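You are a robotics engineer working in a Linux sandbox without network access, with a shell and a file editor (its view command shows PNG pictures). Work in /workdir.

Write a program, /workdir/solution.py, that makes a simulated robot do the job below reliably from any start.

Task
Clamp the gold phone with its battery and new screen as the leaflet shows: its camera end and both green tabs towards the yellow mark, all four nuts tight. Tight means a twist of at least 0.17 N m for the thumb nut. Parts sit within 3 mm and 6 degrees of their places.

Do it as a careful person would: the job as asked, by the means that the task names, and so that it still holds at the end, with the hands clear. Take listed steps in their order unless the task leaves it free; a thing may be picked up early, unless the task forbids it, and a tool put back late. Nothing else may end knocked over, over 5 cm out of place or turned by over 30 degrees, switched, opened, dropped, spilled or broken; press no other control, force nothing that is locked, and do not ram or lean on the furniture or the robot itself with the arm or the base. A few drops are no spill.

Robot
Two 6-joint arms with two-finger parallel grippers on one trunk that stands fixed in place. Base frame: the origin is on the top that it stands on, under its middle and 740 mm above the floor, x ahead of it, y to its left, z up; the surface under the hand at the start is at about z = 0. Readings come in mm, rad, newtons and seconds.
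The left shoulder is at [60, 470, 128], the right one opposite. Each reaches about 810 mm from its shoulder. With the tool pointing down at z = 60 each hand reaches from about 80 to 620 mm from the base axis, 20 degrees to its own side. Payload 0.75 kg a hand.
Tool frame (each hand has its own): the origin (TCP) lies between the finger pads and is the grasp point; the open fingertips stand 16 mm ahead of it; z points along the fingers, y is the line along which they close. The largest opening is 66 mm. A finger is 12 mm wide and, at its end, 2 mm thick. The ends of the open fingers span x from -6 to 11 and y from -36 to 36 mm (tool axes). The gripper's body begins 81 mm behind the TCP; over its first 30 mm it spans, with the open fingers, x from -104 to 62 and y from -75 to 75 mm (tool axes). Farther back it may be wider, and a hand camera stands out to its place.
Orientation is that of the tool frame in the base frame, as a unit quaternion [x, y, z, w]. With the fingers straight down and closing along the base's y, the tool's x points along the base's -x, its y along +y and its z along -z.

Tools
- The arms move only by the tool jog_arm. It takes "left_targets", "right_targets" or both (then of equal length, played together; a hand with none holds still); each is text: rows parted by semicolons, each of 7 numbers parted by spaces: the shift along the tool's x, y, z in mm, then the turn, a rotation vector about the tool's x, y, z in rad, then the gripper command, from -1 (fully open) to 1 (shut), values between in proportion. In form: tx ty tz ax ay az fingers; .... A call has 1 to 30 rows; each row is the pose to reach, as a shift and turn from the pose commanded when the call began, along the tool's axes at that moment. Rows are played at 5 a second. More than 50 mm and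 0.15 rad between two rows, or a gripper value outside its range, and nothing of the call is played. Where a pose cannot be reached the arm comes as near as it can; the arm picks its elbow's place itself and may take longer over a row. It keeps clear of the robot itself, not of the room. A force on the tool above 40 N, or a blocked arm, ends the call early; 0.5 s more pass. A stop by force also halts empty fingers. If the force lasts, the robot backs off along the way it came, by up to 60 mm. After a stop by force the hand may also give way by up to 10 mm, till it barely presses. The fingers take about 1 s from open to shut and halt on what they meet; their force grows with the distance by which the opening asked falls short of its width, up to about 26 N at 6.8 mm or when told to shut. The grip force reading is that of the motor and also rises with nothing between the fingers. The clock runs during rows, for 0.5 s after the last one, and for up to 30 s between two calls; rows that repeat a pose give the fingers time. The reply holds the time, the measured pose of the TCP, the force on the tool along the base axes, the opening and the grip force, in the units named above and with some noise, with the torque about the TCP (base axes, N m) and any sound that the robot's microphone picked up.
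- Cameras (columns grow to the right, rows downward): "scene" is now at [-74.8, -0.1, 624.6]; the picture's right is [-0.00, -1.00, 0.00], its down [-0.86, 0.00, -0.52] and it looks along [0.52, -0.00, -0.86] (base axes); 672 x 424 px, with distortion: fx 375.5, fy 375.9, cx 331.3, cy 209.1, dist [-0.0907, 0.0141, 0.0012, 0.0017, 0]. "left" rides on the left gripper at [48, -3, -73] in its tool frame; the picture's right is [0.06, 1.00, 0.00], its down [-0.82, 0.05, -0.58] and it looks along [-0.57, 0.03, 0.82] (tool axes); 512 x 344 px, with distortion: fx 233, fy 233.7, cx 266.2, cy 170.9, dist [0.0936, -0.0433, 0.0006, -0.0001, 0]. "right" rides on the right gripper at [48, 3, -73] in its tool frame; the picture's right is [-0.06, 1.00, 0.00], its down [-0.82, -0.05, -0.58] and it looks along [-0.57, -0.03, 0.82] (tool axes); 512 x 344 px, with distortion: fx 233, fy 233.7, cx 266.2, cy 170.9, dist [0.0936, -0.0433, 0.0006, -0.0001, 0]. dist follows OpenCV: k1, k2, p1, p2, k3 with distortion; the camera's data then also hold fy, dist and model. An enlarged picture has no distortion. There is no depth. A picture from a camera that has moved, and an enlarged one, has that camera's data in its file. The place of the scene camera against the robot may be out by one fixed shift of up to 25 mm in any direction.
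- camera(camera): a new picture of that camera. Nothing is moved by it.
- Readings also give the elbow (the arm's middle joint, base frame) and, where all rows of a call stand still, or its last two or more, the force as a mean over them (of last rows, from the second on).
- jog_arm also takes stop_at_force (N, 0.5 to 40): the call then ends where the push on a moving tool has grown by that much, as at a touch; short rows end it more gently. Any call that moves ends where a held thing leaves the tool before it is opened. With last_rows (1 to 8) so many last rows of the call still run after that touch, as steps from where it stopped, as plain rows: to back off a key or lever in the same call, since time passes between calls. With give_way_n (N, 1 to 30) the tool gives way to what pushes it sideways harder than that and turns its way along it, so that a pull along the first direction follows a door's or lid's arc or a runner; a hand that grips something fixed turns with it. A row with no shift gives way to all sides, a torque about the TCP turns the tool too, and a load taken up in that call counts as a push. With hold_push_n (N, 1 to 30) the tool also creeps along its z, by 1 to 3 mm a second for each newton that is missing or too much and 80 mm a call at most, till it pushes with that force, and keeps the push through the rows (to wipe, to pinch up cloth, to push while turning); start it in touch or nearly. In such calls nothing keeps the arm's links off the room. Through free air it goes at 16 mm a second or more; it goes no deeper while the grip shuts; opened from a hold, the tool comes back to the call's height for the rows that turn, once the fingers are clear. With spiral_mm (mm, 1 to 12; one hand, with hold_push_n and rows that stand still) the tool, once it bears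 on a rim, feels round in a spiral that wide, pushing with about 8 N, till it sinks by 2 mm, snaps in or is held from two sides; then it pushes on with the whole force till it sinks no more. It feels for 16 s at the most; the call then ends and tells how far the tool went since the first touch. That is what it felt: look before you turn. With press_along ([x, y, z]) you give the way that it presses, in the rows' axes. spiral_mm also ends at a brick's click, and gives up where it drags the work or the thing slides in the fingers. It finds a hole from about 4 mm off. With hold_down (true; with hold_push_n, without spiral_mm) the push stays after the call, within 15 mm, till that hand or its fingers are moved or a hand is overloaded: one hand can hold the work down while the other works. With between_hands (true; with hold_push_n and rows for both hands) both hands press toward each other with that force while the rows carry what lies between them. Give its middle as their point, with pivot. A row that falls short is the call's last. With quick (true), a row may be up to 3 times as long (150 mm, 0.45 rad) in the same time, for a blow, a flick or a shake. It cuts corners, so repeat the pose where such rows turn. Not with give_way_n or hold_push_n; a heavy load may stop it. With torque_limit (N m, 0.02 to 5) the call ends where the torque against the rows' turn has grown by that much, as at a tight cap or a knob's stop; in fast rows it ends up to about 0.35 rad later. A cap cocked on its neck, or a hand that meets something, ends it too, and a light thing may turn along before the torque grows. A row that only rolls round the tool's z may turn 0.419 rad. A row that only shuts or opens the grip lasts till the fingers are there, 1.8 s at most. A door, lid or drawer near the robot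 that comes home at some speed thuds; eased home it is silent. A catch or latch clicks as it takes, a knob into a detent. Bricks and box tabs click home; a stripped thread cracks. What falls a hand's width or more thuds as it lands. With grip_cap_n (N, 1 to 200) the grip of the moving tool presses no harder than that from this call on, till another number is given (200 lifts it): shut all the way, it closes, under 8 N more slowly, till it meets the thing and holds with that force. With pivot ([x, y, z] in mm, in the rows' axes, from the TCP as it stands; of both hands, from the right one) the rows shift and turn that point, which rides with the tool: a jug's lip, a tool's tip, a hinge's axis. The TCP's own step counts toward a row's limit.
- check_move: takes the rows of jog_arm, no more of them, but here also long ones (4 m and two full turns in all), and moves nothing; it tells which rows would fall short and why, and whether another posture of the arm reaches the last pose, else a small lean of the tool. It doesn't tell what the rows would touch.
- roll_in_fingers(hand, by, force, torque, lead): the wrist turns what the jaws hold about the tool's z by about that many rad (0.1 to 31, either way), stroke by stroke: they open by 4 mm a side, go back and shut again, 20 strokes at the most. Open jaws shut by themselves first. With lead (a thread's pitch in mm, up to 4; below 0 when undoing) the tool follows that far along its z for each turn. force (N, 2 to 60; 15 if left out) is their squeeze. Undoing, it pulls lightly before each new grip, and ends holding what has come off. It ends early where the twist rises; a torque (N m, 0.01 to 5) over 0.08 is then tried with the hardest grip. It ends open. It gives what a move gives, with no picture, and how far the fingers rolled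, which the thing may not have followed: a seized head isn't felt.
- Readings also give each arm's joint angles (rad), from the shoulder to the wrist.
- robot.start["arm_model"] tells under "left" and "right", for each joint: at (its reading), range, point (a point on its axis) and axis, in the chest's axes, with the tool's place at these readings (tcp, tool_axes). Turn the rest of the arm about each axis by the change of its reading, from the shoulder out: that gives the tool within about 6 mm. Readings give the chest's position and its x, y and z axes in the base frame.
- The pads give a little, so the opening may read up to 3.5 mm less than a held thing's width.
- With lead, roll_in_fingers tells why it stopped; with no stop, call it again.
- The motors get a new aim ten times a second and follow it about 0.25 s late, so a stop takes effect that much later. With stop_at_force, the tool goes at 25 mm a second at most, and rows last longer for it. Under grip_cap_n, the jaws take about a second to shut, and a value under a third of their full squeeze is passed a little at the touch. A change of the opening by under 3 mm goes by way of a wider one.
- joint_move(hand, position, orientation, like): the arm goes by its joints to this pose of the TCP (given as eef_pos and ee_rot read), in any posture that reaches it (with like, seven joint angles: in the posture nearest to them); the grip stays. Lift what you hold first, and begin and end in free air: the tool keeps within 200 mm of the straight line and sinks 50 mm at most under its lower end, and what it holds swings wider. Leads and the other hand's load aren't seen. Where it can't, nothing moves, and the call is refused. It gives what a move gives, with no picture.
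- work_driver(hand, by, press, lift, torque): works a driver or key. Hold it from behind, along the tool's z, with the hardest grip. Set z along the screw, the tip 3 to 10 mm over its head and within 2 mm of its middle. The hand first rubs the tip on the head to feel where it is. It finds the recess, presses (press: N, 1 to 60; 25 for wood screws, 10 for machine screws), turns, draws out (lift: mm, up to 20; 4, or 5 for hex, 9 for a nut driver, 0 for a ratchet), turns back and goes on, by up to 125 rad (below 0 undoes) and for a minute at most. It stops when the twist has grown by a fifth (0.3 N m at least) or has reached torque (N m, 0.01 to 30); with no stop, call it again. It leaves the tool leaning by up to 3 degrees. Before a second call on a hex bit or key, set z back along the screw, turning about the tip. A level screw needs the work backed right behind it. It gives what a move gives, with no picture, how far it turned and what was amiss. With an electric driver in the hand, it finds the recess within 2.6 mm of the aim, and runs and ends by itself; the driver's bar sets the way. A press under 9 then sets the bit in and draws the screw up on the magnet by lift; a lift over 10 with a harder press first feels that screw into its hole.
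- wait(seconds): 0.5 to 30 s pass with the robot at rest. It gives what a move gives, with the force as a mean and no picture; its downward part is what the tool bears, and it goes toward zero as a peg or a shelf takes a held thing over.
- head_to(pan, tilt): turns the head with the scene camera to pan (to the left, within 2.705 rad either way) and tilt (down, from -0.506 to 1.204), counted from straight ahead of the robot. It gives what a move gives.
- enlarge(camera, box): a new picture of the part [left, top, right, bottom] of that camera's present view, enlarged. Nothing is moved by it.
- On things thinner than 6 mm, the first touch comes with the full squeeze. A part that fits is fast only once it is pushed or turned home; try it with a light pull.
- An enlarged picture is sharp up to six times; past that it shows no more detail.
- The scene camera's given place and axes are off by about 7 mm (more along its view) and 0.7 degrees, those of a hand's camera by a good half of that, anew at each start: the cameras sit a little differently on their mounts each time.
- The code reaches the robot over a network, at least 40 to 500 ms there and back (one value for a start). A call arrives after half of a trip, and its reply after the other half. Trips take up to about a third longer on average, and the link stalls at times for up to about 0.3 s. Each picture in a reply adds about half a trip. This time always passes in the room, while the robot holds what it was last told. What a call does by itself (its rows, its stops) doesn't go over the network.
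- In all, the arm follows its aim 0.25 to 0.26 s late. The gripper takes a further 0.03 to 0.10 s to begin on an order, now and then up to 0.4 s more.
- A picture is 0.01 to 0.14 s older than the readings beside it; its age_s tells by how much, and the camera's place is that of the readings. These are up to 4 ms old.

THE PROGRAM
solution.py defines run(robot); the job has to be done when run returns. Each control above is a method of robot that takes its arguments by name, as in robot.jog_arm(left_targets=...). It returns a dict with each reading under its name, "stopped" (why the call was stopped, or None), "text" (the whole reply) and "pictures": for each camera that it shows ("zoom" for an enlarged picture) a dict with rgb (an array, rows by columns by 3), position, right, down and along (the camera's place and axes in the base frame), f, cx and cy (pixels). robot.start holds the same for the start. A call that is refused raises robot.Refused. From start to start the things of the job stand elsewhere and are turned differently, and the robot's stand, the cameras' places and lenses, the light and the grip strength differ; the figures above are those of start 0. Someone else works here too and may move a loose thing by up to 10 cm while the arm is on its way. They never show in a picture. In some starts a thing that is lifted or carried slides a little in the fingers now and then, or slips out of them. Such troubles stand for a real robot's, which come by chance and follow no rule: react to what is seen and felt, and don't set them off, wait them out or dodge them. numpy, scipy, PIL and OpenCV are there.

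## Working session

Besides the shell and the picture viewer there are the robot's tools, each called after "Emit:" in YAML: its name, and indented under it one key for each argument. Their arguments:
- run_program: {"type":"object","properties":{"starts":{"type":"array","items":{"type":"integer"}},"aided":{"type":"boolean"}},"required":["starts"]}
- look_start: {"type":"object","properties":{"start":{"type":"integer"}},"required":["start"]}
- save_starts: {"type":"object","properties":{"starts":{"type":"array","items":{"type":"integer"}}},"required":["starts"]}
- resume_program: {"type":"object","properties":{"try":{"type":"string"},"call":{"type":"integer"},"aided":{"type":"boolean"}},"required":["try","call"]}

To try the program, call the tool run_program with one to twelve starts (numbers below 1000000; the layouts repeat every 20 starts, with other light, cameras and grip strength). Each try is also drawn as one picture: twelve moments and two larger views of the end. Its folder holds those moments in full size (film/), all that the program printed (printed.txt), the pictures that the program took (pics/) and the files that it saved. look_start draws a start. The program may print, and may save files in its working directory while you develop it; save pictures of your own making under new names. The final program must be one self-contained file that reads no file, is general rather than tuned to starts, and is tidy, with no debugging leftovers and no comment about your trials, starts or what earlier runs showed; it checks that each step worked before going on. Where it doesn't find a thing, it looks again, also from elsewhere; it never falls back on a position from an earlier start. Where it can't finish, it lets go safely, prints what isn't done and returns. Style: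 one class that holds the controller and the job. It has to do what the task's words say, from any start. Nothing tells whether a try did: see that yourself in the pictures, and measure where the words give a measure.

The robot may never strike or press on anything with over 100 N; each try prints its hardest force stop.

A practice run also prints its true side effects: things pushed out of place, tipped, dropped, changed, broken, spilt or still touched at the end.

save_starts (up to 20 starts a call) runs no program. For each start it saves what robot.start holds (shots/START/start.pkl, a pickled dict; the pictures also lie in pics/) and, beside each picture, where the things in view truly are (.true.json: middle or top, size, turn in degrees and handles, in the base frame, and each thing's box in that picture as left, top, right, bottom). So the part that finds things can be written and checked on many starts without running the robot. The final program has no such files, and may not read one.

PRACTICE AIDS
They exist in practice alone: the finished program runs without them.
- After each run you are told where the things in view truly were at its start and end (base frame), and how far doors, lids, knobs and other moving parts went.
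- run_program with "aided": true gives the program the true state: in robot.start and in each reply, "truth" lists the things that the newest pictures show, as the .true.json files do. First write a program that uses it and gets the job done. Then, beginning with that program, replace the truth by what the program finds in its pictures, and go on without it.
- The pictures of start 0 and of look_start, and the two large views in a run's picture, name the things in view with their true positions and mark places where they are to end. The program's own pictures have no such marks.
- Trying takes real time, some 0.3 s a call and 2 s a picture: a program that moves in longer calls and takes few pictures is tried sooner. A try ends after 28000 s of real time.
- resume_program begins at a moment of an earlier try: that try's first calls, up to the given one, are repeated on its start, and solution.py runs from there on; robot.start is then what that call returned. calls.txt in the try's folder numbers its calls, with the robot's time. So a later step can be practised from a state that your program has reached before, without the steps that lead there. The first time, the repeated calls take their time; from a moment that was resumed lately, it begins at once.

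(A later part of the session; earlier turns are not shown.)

View /workdir/tmp/a.png

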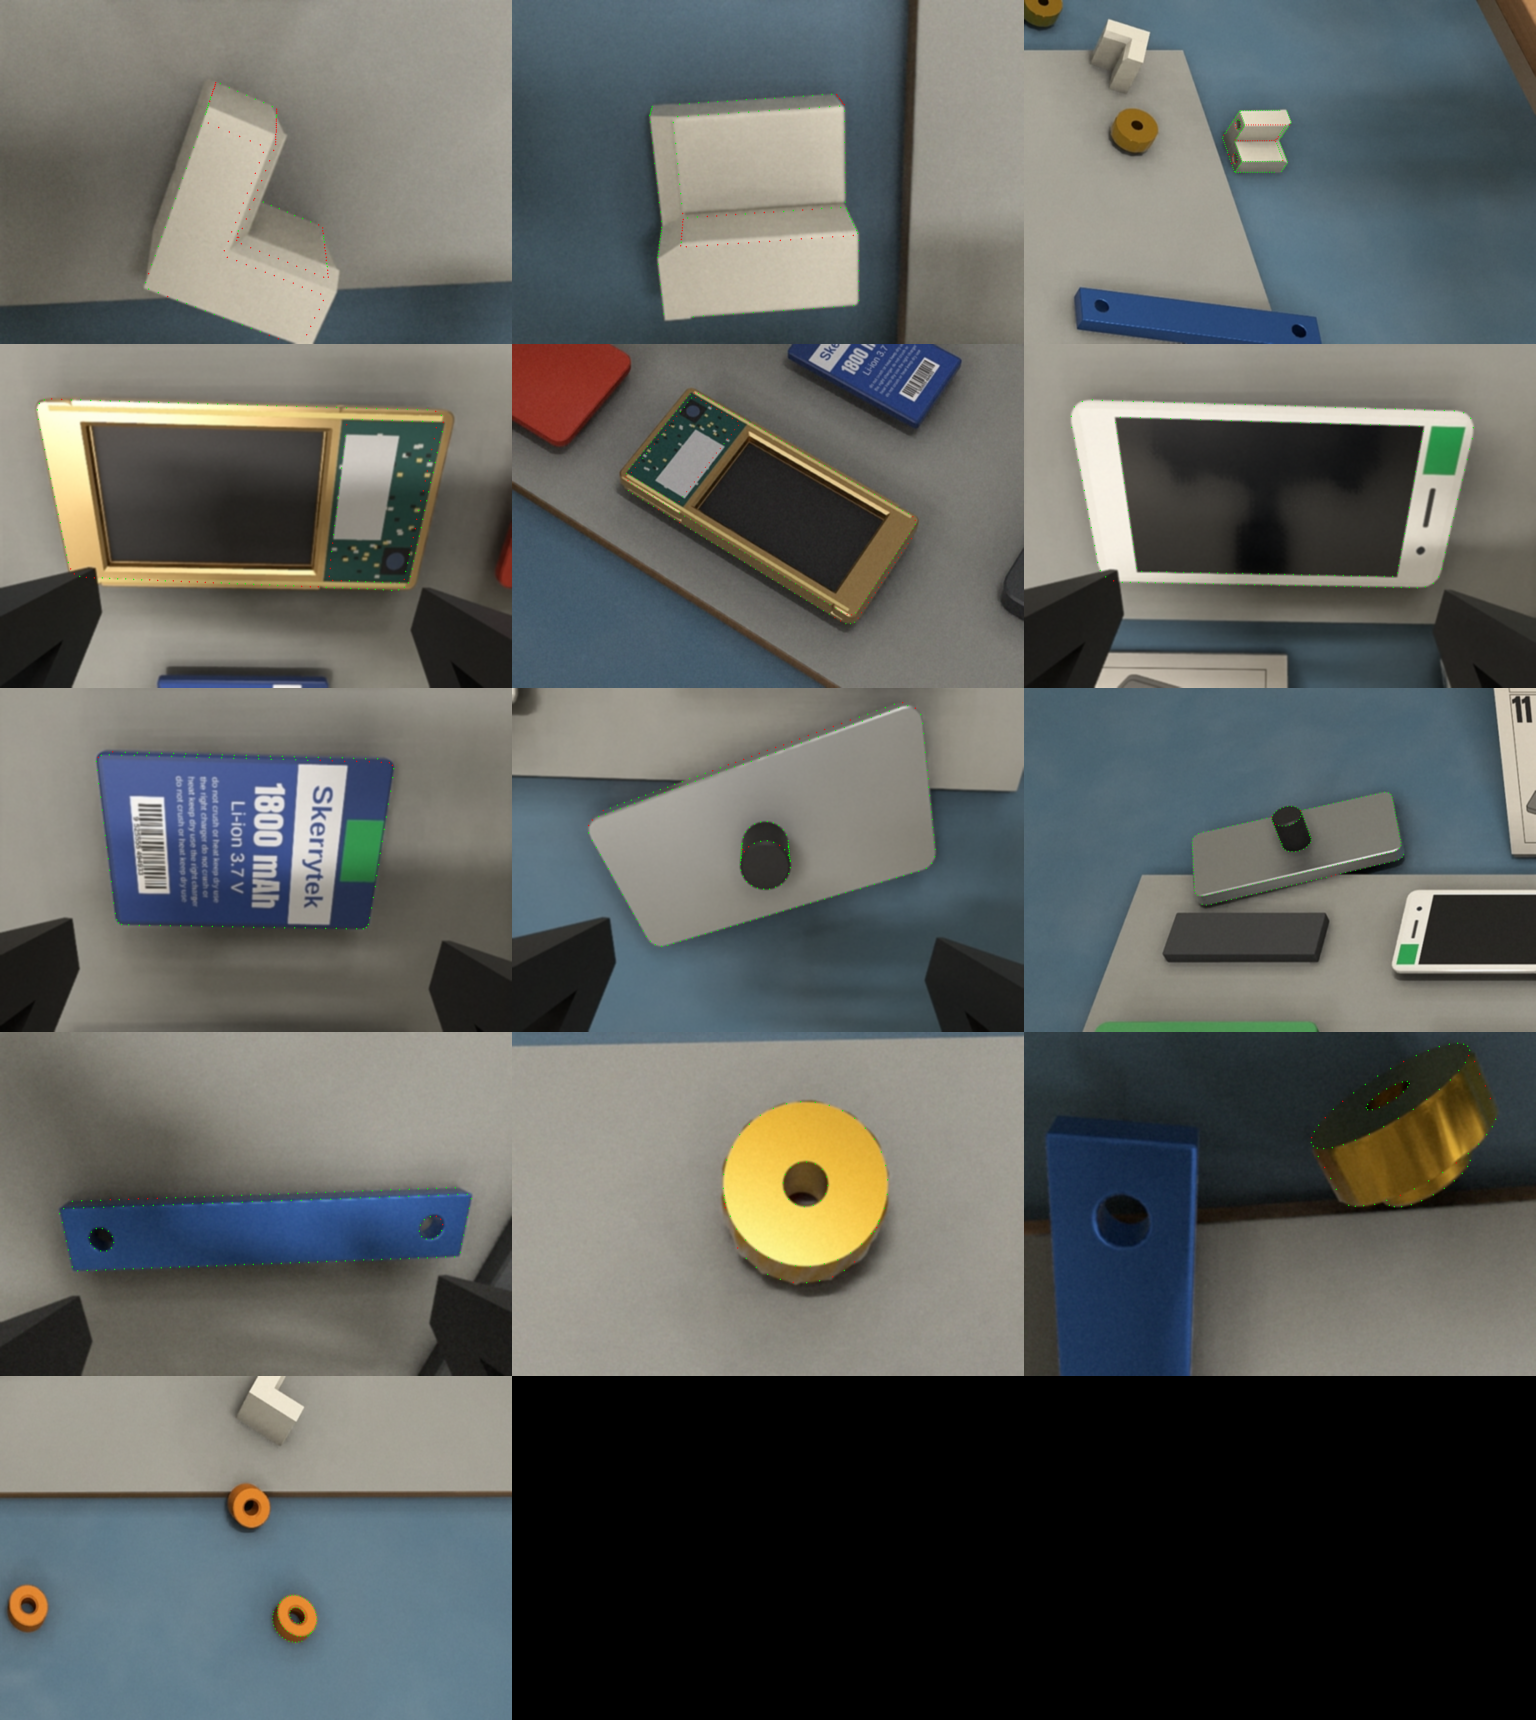

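```bash
cd /workdir && ls -la . src tmp runs && cat src/a_core.py
```

```text
.:
total 64
drwxr-xr-x  8 agent agent 4096 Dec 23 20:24 .
drwxr-xr-x 22 root  root  4096 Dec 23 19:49 ..
-rw-r--r--  1 agent agent 2247 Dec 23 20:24 dev.py
-rw-r--r--  1 agent agent 3501 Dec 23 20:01 exp_head.py
-rw-r--r--  1 agent agent  688 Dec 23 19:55 mont.py
drwxr-xr-x  2 agent agent 4096 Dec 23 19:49 pics
drwxr-xr-x 12 agent agent 4096 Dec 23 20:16 runs
drwxr-xr-x 22 agent agent 4096 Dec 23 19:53 shots
-rw-r--r--  1 agent agent 4910 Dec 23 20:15 solution.py
drwxr-xr-x  2 agent agent 4096 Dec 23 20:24 src
drwxr-xr-x  3 agent agent 4096 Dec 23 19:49 start0
drwxr-xr-x  2 agent agent 4096 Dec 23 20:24 tmp
-rw-r--r--  1 agent agent 6859 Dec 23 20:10 vis0.py

runs:
total 48
drwxr-xr-x 12 agent agent 4096 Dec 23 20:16 .
drwxr-xr-x  8 agent agent 4096 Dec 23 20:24 ..
drwxr-xr-x  3 agent agent 4096 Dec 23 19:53 002_start1
drwxr-xr-x  4 agent agent 4096 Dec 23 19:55 003_start5
drwxr-xr-x  4 agent agent 4096 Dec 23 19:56 004_start5
drwxr-xr-x  4 agent agent 4096 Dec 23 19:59 005_start5
drwxr-xr-x  4 agent agent 4096 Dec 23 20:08 006_start5
drwxr-xr-x  4 agent agent 4096 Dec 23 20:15 007_start0
drwxr-xr-x  4 agent agent 4096 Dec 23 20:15 007_start1
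drwxr-xr-x  4 agent agent 4096 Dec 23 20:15 007_start2
drwxr-xr-x  4 agent agent 4096 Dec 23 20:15 007_start3
drwxr-xr-x  4 agent agent 4096 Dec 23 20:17 008_start3

src:
total 24
drwxr-xr-x 2 agent agent  4096 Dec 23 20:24 .
drwxr-xr-x 8 agent agent  4096 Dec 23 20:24 ..
-rw-r--r-- 1 agent agent 14962 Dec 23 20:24 a_core.py

tmp:
total 14732
drwxr-xr-x 2 agent agent    4096 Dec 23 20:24 .
drwxr-xr-x 8 agent agent    4096 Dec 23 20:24 ..
-rw-r--r-- 1 agent agent 2135811 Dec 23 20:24 a.png
-rw-r--r-- 1 agent agent 1478524 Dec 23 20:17 b.png
-rw-r--r-- 1 agent agent    2758 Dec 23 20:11 cal.py
-rw-r--r-- 1 agent agent    2691 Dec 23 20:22 cal2.py
-rw-r--r-- 1 agent agent    1141 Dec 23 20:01 g.py
-rw-r--r-- 1 agent agent    9478 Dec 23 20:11 geo.pkl
-rw-r--r-- 1 agent agent    1713 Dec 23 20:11 geo.py
-rw-r--r-- 1 agent agent     938 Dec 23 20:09 h.py
-rw-r--r-- 1 agent agent     930 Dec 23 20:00 k.py
-rw-r--r-- 1 agent agent 1628620 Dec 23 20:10 left.png
-rw-r--r-- 1 agent agent    2031 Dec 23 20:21 m.py
-rw-r--r-- 1 agent agent 2418578 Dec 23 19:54 m0.png
-rw-r--r-- 1 agent agent 2394018 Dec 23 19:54 m12.png
-rw-r--r-- 1 agent agent  766042 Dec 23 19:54 m18.png
-rw-r--r-- 1 agent agent     347 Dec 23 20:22 m2.py
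-rw-r--r-- 1 agent agent 2355134 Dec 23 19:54 m6.png
-rw-r--r-- 1 agent agent    3369 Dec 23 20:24 parts.py
-rw-r--r-- 1 agent agent  361863 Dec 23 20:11 pnp.pkl
-rw-r--r-- 1 agent agent    1201 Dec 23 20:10 pnp.py
-rw-r--r-- 1 agent agent 1464623 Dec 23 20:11 right.png
-rw-r--r-- 1 agent agent     395 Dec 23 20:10 t.py
"""Assemble the screen clamp round the gold phone, step by step as its leaflet shows.

Lengths are in mm and angles in rad. Poses are 4x4 matrices in the work frame: its origin is on
the table under the middle of the clamp, y points to the yellow mark and z up. Things are located
by fitting their edges to pictures; the same fits on the clamp calibrate the arms.
"""
from itertools import product
from types import SimpleNamespace as Record

import cv2
import numpy as np
from scipy.optimize import least_squares
from scipy.spatial import ConvexHull
from scipy.spatial.transform import Rotation

# ---------------------------------------------------------------- poses

DEG = np.pi / 180
UP = np.array([0.0, 0.0, 1.0])


def rot_x(a):
    c, s = np.cos(a), np.sin(a)
    return np.array([[1, 0, 0], [0, c, -s], [0, s, c]])


def rot_y(a):
    c, s = np.cos(a), np.sin(a)
    return np.array([[c, 0, s], [0, 1, 0], [-s, 0, c]])


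def rot_z(a):
    c, s = np.cos(a), np.sin(a)
    return np.array([[c, -s, 0], [s, c, 0], [0, 0, 1]])


def rot(vector):
    return Rotation.from_rotvec(vector).as_matrix()


def rotvec(matrix):
    return Rotation.from_matrix(matrix).as_rotvec()


def pose(place=(0, 0, 0), turn=np.eye(3)):
    result = np.eye(4)
    result[:3, :3], result[:3, 3] = turn, place
    return result


def inverse(T):
    return pose(-T[:3, :3].T @ T[:3, 3], T[:3, :3].T)


def apply(T, points):
    return np.asarray(points, float) @ T[:3, :3].T + T[:3, 3]


def twist(x):
    return pose(x[:3], rot(x[3:]))


def untwist(T):
    return np.r_[T[:3, 3], rotvec(T[:3, :3])]


def raised(T, height):
    return pose((0, 0, height)) @ T


def backed(T, distance):
    return T @ pose((0, 0, -distance))


def unit(vector):
    return vector / (np.linalg.norm(vector, axis=-1, keepdims=True) + 1e-12)


def angle_between(a, b):
    return np.arccos(np.clip(unit(a) @ unit(b), -1, 1))


def swing(a, b):
    """The smallest rotation that takes direction a to direction b."""
    return rot(unit(np.cross(a, b)) * angle_between(a, b))


# ---------------------------------------------------------------- the arms

HANDS = ("left", "right")
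SIDE = {"left": -1, "right": 1}
SHOULDER = {"left": np.array([60.0, 470.0, 128.0]), "right": np.array([60.0, -470.0, 128.0])}
UPPER_ARM, FOREARM, HAND_LENGTH = np.array([59.55, 0.0, 300.0]), 300.0, 199.8
ELBOW_STRAIGHT = np.arctan2(UPPER_ARM[0], UPPER_ARM[2])
JOINT_LOW = np.array([-2.9, -1.7, ELBOW_STRAIGHT + 0.13, -2.0, 0.25, -2.9])
JOINT_HIGH = np.array([2.9, 1.15, 2.95, 2.0, 2.12, 2.9])
TIP, MAX_GAP = 16.0, 66.0


def forward(hand, q):
    """The tool's pose in the base frame at these joint angles."""
    s = SIDE[hand]
    upper = rot_z(s * q[0]) @ rot_y(q[1])
    fore = upper @ rot_y(q[2])
    tool = fore @ rot_z(s * q[3]) @ rot_y(q[4]) @ rot_z(s * q[5])
    return pose(SHOULDER[hand] + upper @ UPPER_ARM + fore[:, 2] * FOREARM + tool[:, 2] * HAND_LENGTH, tool)


def solve_joints(hand, T):
    """Joint angles with the elbow up for a tool pose in the base frame; None if out of reach."""
    s = SIDE[hand]
    wrist = T[:3, 3] - T[:3, 2] * HAND_LENGTH - SHOULDER[hand]
    upper = np.linalg.norm(UPPER_ARM)
    cosine = (wrist @ wrist - upper ** 2 - FOREARM ** 2) / (2 * upper * FOREARM)
    if abs(cosine) > 1:
        return None
    bend, heading = np.arccos(cosine), np.arctan2(wrist[1], wrist[0])
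    shoulder = (np.arctan2(np.hypot(*wrist[:2]), wrist[2]) - ELBOW_STRAIGHT
                - np.arctan2(FOREARM * np.sin(bend), upper + FOREARM * cosine))
    elbow = bend + ELBOW_STRAIGHT
    M = (rot_z(heading) @ rot_y(shoulder + elbow)).T @ T[:3, :3]
    return np.array([s * heading, shoulder, elbow, s * np.arctan2(M[1, 2], M[0, 2]),
                     np.arccos(np.clip(M[2, 2], -1, 1)), s * np.arctan2(M[2, 1], -M[2, 0])])


def gravity_load(q):
    """Rough torque (N m) of the arm's own weight on each joint."""
    pitch = q[1] + q[2]
    hand = 0.8 * (np.sin(pitch) * np.cos(q[4]) + np.cos(pitch) * np.sin(q[4]) * np.cos(q[3]))
    elbow = 3.67 * np.sin(pitch) + hand
    return np.array([0, elbow + 6.78 * np.sin(q[1] + ELBOW_STRAIGHT), elbow, 0, 0, 0])


# ---------------------------------------------------------------- shapes
# An edge sample is a row: point, tangent, the normals of its two faces (the second one points
# out of the outline) and its polarity (1: brighter inside the outline, -1: darker, 0: either).

def rectangle(a, b, radius=0.0, centre=(0, 0)):
    steps = np.linspace(0, 1, 4) if radius else [0]
    return np.array([(sx * (a - radius) + radius * np.cos((k + t) * np.pi / 2),
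                      sy * (b - radius) + radius * np.sin((k + t) * np.pi / 2))
                     for k, (sx, sy) in enumerate(((1, 1), (-1, 1), (-1, -1), (1, -1)))
                     for t in steps]) + centre


def circle(radius, centre=(0, 0), count=24):
    t = np.arange(count) * 2 * np.pi / count
    return radius / np.cos(np.pi / count) * np.c_[np.cos(t), np.sin(t)] + centre


def line(a, b, face, outward, step, polarity=0):
    a, b = np.array(a, float), np.array(b, float)
    count = max(1, round(np.linalg.norm(b - a) / step))
    return [[*(a + (b - a) * (i + 0.5) / count), *unit(b - a), *face, *outward, polarity]
            for i in range(count)]


def rim(outline, z, up, step, polarity=0, flat=False):
    """Edge samples round a level outline: a face's border or, if flat, a pattern on a face."""
    rows = []
    for a, b in zip(outline, np.roll(outline, -1, 0)):
        outward = unit(np.array([b[1] - a[1], a[0] - b[0], 0.0])) * (0.05 if flat else 1)
        rows += line((*a, z), (*b, z), (0, 0, up), outward, step, polarity)
    return rows


def uprights(outline, z0, z1, step):
    rows = []
    for before, corner, after in zip(np.roll(outline, 1, 0), outline, np.roll(outline, -1, 0)):
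        faces = [unit(np.array([d[1], -d[0], 0.0])) for d in (corner - before, after - corner)]
        rows += line((*corner, z0), (*corner, z1), *faces, step)
    return rows


def prism(outline, z0, z1):
    return np.array([(*p, z) for p in outline for z in (z0, z1)])


def post(radius, z0, z1, centre=(0, 0)):
    return prism(circle(radius * 0.97, centre, 10), z0, z1)


def planes(corners):
    """The faces of the convex hull of these corners, as rows (normal, offset), negative inside."""
    return np.unique(ConvexHull(corners).equations.round(5), axis=0)


def moved(solids, T):
    return [np.c_[n, solid[:, 3] - n @ T[:3, 3]] for solid in solids for n in [solid[:, :3] @ T[:3, :3].T]]


def make_shape(edges, lumps, tubes=(), spots=(), **more):
    """lumps: corners of its convex pieces; tubes: round walls; spots: marks that tell its ends apart."""
    edges, corners = np.array(edges), np.vstack(lumps)
    return Record(edges=edges, tubes=tubes, spots=spots, solids=[planes(lump) for lump in lumps],
                  corners=corners, points=np.vstack([corners, edges[::3, :3]]),
                  middle=(corners.min(0) + corners.max(0)) / 2, **more)


# ---------------------------------------------------------------- pictures

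def make_view(picture, camera, blockers=()):
    """A picture with the pose of its camera and the solids that may hide things in it."""
    smooth = cv2.GaussianBlur(picture["rgb"].astype(np.float32), (0, 0), 0.7)
    return Record(rgb=smooth, image=np.sqrt(smooth + 8), camera=camera, blockers=list(blockers), slopes={},
                  size=np.array(smooth.shape[1::-1]), centre=np.array([picture["cx"], picture["cy"]]),
                  focal=np.array([picture["f"], picture.get("fy", picture["f"])]),
                  distortion=np.array(picture.get("dist", np.zeros(5)), float))


def stated_pose(picture):
    axes = np.array([picture["right"], picture["down"], picture["along"]], float).T
    return pose(picture["position"], rot(rotvec(axes)))


def project(view, points):
    """Pixels of points in the work frame; what lies behind the camera goes far outside."""
    local = apply(inverse(view.camera), points)
    depth = np.maximum(local[..., 2], 1.0)
    x, y = local[..., 0] / depth, local[..., 1] / depth
    k1, k2, p1, p2 = view.distortion[:4]
    r2 = np.minimum(x * x + y * y, 2.2)
    gain = 1 + k1 * r2 + k2 * r2 * r2
    pixels = np.stack([x * gain + 2 * p1 * x * y + p2 * (r2 + 2 * x * x),
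                       y * gain + p1 * (r2 + 2 * y * y) + 2 * p2 * x * y], -1) * view.focal + view.centre
    return np.where(local[..., 2:] > 10, pixels, -1e4)


def ray_hit(view, pixel, height):
    """Where the ray of a pixel meets a level plane (lens distortion left out)."""
    ray = view.camera[:3, :3] @ np.r_[(pixel - view.centre) / view.focal, 1]
    return view.camera[:3, 3] + ray * (height - view.camera[2, 3]) / ray[2]


def inside(view, pixels, border=3):
    return ((pixels > border) & (pixels < view.size - 1 - border)).all(-1)


def sample(image, pixels):
    pixels = pixels.astype(np.float32)
    return cv2.remap(image, pixels[..., 0], pixels[..., 1], cv2.INTER_LINEAR, borderMode=cv2.BORDER_REPLICATE)


def hidden(points, eye, solids, grow):
    """Which points have one of the solids, grown by so much, between them and the eye."""
    result = np.zeros(len(points), bool)
    for solid in solids:
        height = points @ solid[:, :3].T + solid[:, 3] - grow
        rate = (eye - points) @ solid[:, :3].T + 1e-9
        t = -height / rate
        result |= np.where(rate < 0, t, 0).max(1).clip(0) < np.where(rate > 0, t, 1).min(1).clip(None, 1)
    return result


def visible_edges(view, shape, T):
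    """The shape's edge samples that the view shows, with its round walls' outlines added."""
    eye = apply(inverse(T), view.camera[:3, 3])
    edges = shape.edges
    toward = unit(eye - edges[:, :3])
    facing = np.maximum((toward * edges[:, 6:9]).sum(1), (toward * edges[:, 9:12]).sum(1))
    edges = list(edges[facing > 0.1])
    for x, y, radius, z0, z1 in shape.tubes:
        dx, dy = eye[:2] - (x, y)
        for side in (1, -1) if np.hypot(dx, dy) > 1.5 * radius else ():
            normal = rot_z(np.arctan2(dy, dx) + side * np.arccos(radius / np.hypot(dx, dy)))[:, 0]
            foot = radius * normal + (x, y, 0)
            edges += line(foot + UP * (z0 + 1), foot + UP * (z1 - 1), normal, normal, 2)
    edges = np.array(edges).reshape(-1, 13)
    edges = edges[inside(view, project(view, apply(T, edges[:, :3])))]
    edges = edges[~hidden(edges[:, :3], eye, shape.solids, -0.5)]
    return edges[~hidden(apply(T, edges[:, :3]), view.camera[:3, 3], view.blockers, 0.7)]


def outline_normals(view, edges, T):
    pixels = project(view, apply(T, edges[:, :3]))
    along = unit(project(view, apply(T, edges[:, :3] + 0.3 * edges[:, 3:6])) - pixels)
    outward = project(view, apply(T, edges[:, :3] + 0.3 * edges[:, 9:12])) - pixels
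    normals = np.c_[along[:, 1], -along[:, 0]]
    return pixels, normals * np.where((outward * normals).sum(1) < 0, -1, 1)[:, None]


def edge_strength(change, polarity):
    return np.where(polarity * change.sum(-1) > 0, 0, np.linalg.norm(change, axis=-1))


def match_edges(view, edges, T, reach):
    """For each sample the nearest clear edge within reach pixels: its place, normal and weight."""
    pixels, normals = outline_normals(view, edges, T)
    steps = np.arange(-reach - 1.5, reach + 1.6, 0.5)
    across = pixels[:, None] + steps[None, :, None] * normals[:, None]
    along = (normals[:, ::-1] * (1, -1))[:, None]
    profile = np.mean([sample(view.image, across + k * along) for k in (-1.5, -0.5, 0.5, 1.5)], axis=0)
    strength, steps = edge_strength(profile[:, 2:] - profile[:, :-2], edges[:, 12:]), steps[1:-1]
    middle = strength[:, 1:-1]
    peaks = (middle >= strength[:, 2:]) & (middle > strength[:, :-2])
    merit = peaks * np.minimum(middle, 1.2) * np.exp(-0.75 * (steps[1:-1] / reach) ** 2)
    best, rows = merit.argmax(1) + 1, np.arange(len(edges))
    a, b, c = (strength[rows, best + k] for k in (-1, 0, 1))
    offset = steps[best] + np.clip(0.25 * (a - c) / np.minimum(a - 2 * b + c, -1e-6), -0.5, 0.5)
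    weight = np.clip((b - 0.18) / 0.35, 0, 1) * (merit.max(1) > 0)
    return pixels + offset[:, None] * normals, normals, weight


def fit_shape(view, shape, T, reaches, slack, prior=None):
    """Refine a pose on the picture's edges. slack: how far (mm and rad, along and about the
    shape's axes) it is expected to lie from the prior. The score is the share of edges found."""
    prior = T if prior is None else prior
    stiffness = np.diag(1 / np.square(slack))
    for reach in reaches:
        edges = visible_edges(view, shape, T)
        if len(edges) < 12:
            return Record(pose=T, score=0.0, count=0, information=stiffness)
        targets, normals, weight = match_edges(view, edges, T, reach)
        for _ in range(3):
            pixels = project(view, apply(T, edges[:, :3]))
            miss = ((targets - pixels) * normals).sum(1)
            nudged = np.stack([project(view, apply(T @ nudge, edges[:, :3])) for nudge in NUDGES])
            jacobian = ((nudged - pixels) * normals).sum(2).T / 1e-3
            trust = weight / (1 + (miss / (0.35 * reach)) ** 2) ** 2
            information = (jacobian.T * trust) @ jacobian * 0.3
            step = np.linalg.solve(information + stiffness, (jacobian.T * trust) @ miss * 0.3
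                                   + stiffness @ untwist(inverse(T) @ prior))
            T = T @ twist(step)
    miss = miss - jacobian @ step
    found = weight * np.exp(-(miss / (0.5 * reaches[-1])) ** 2)
    return Record(pose=T, score=found.mean(), count=found.sum(), information=information)


NUDGES = [twist(row * 1e-3) for row in np.eye(6)]


def search_shape(view, shape, poses, radius, blur, keep):
    """Slide each trial pose over the picture by up to radius pixels; return the best few."""
    if blur not in view.slopes:
        soft = cv2.GaussianBlur(view.image, (0, 0), blur) * (blur / 8)
        view.slopes[blur] = [cv2.Sobel(soft, -1, *order) for order in ((1, 0), (0, 1))]
    grid = np.linspace(-radius, radius, 2 * int(radius / blur / 1.2) + 3)
    shifts = np.array([shift for shift in product(grid, grid) if np.hypot(*shift) <= radius * 1.1])
    results = []
    for T in poses:
        edges = visible_edges(view, shape, T)
        if len(edges) < 12:
            continue
        edges = edges[np.linspace(0, len(edges) - 1, min(len(edges), 110)).astype(int)]
        pixels, normals = outline_normals(view, edges, T)
        slid = pixels + shifts[:, None]
        change = sum(sample(slope, slid) * normals[:, [k]] for k, slope in enumerate(view.slopes[blur]))
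        merit = (np.tanh(edge_strength(change, edges[:, 12]) / 0.9) * inside(view, slid)).mean(1)
        anchor = apply(T, edges[:, :3].mean(0))
        pixel = project(view, anchor)
        move = ray_hit(view, pixel + shifts[merit.argmax()], anchor[2]) - ray_hit(view, pixel, anchor[2])
        results.append((merit.max(), pose(move) @ T))
    return [T for _, T in sorted(results, key=lambda result: -result[0])[:keep]]
```

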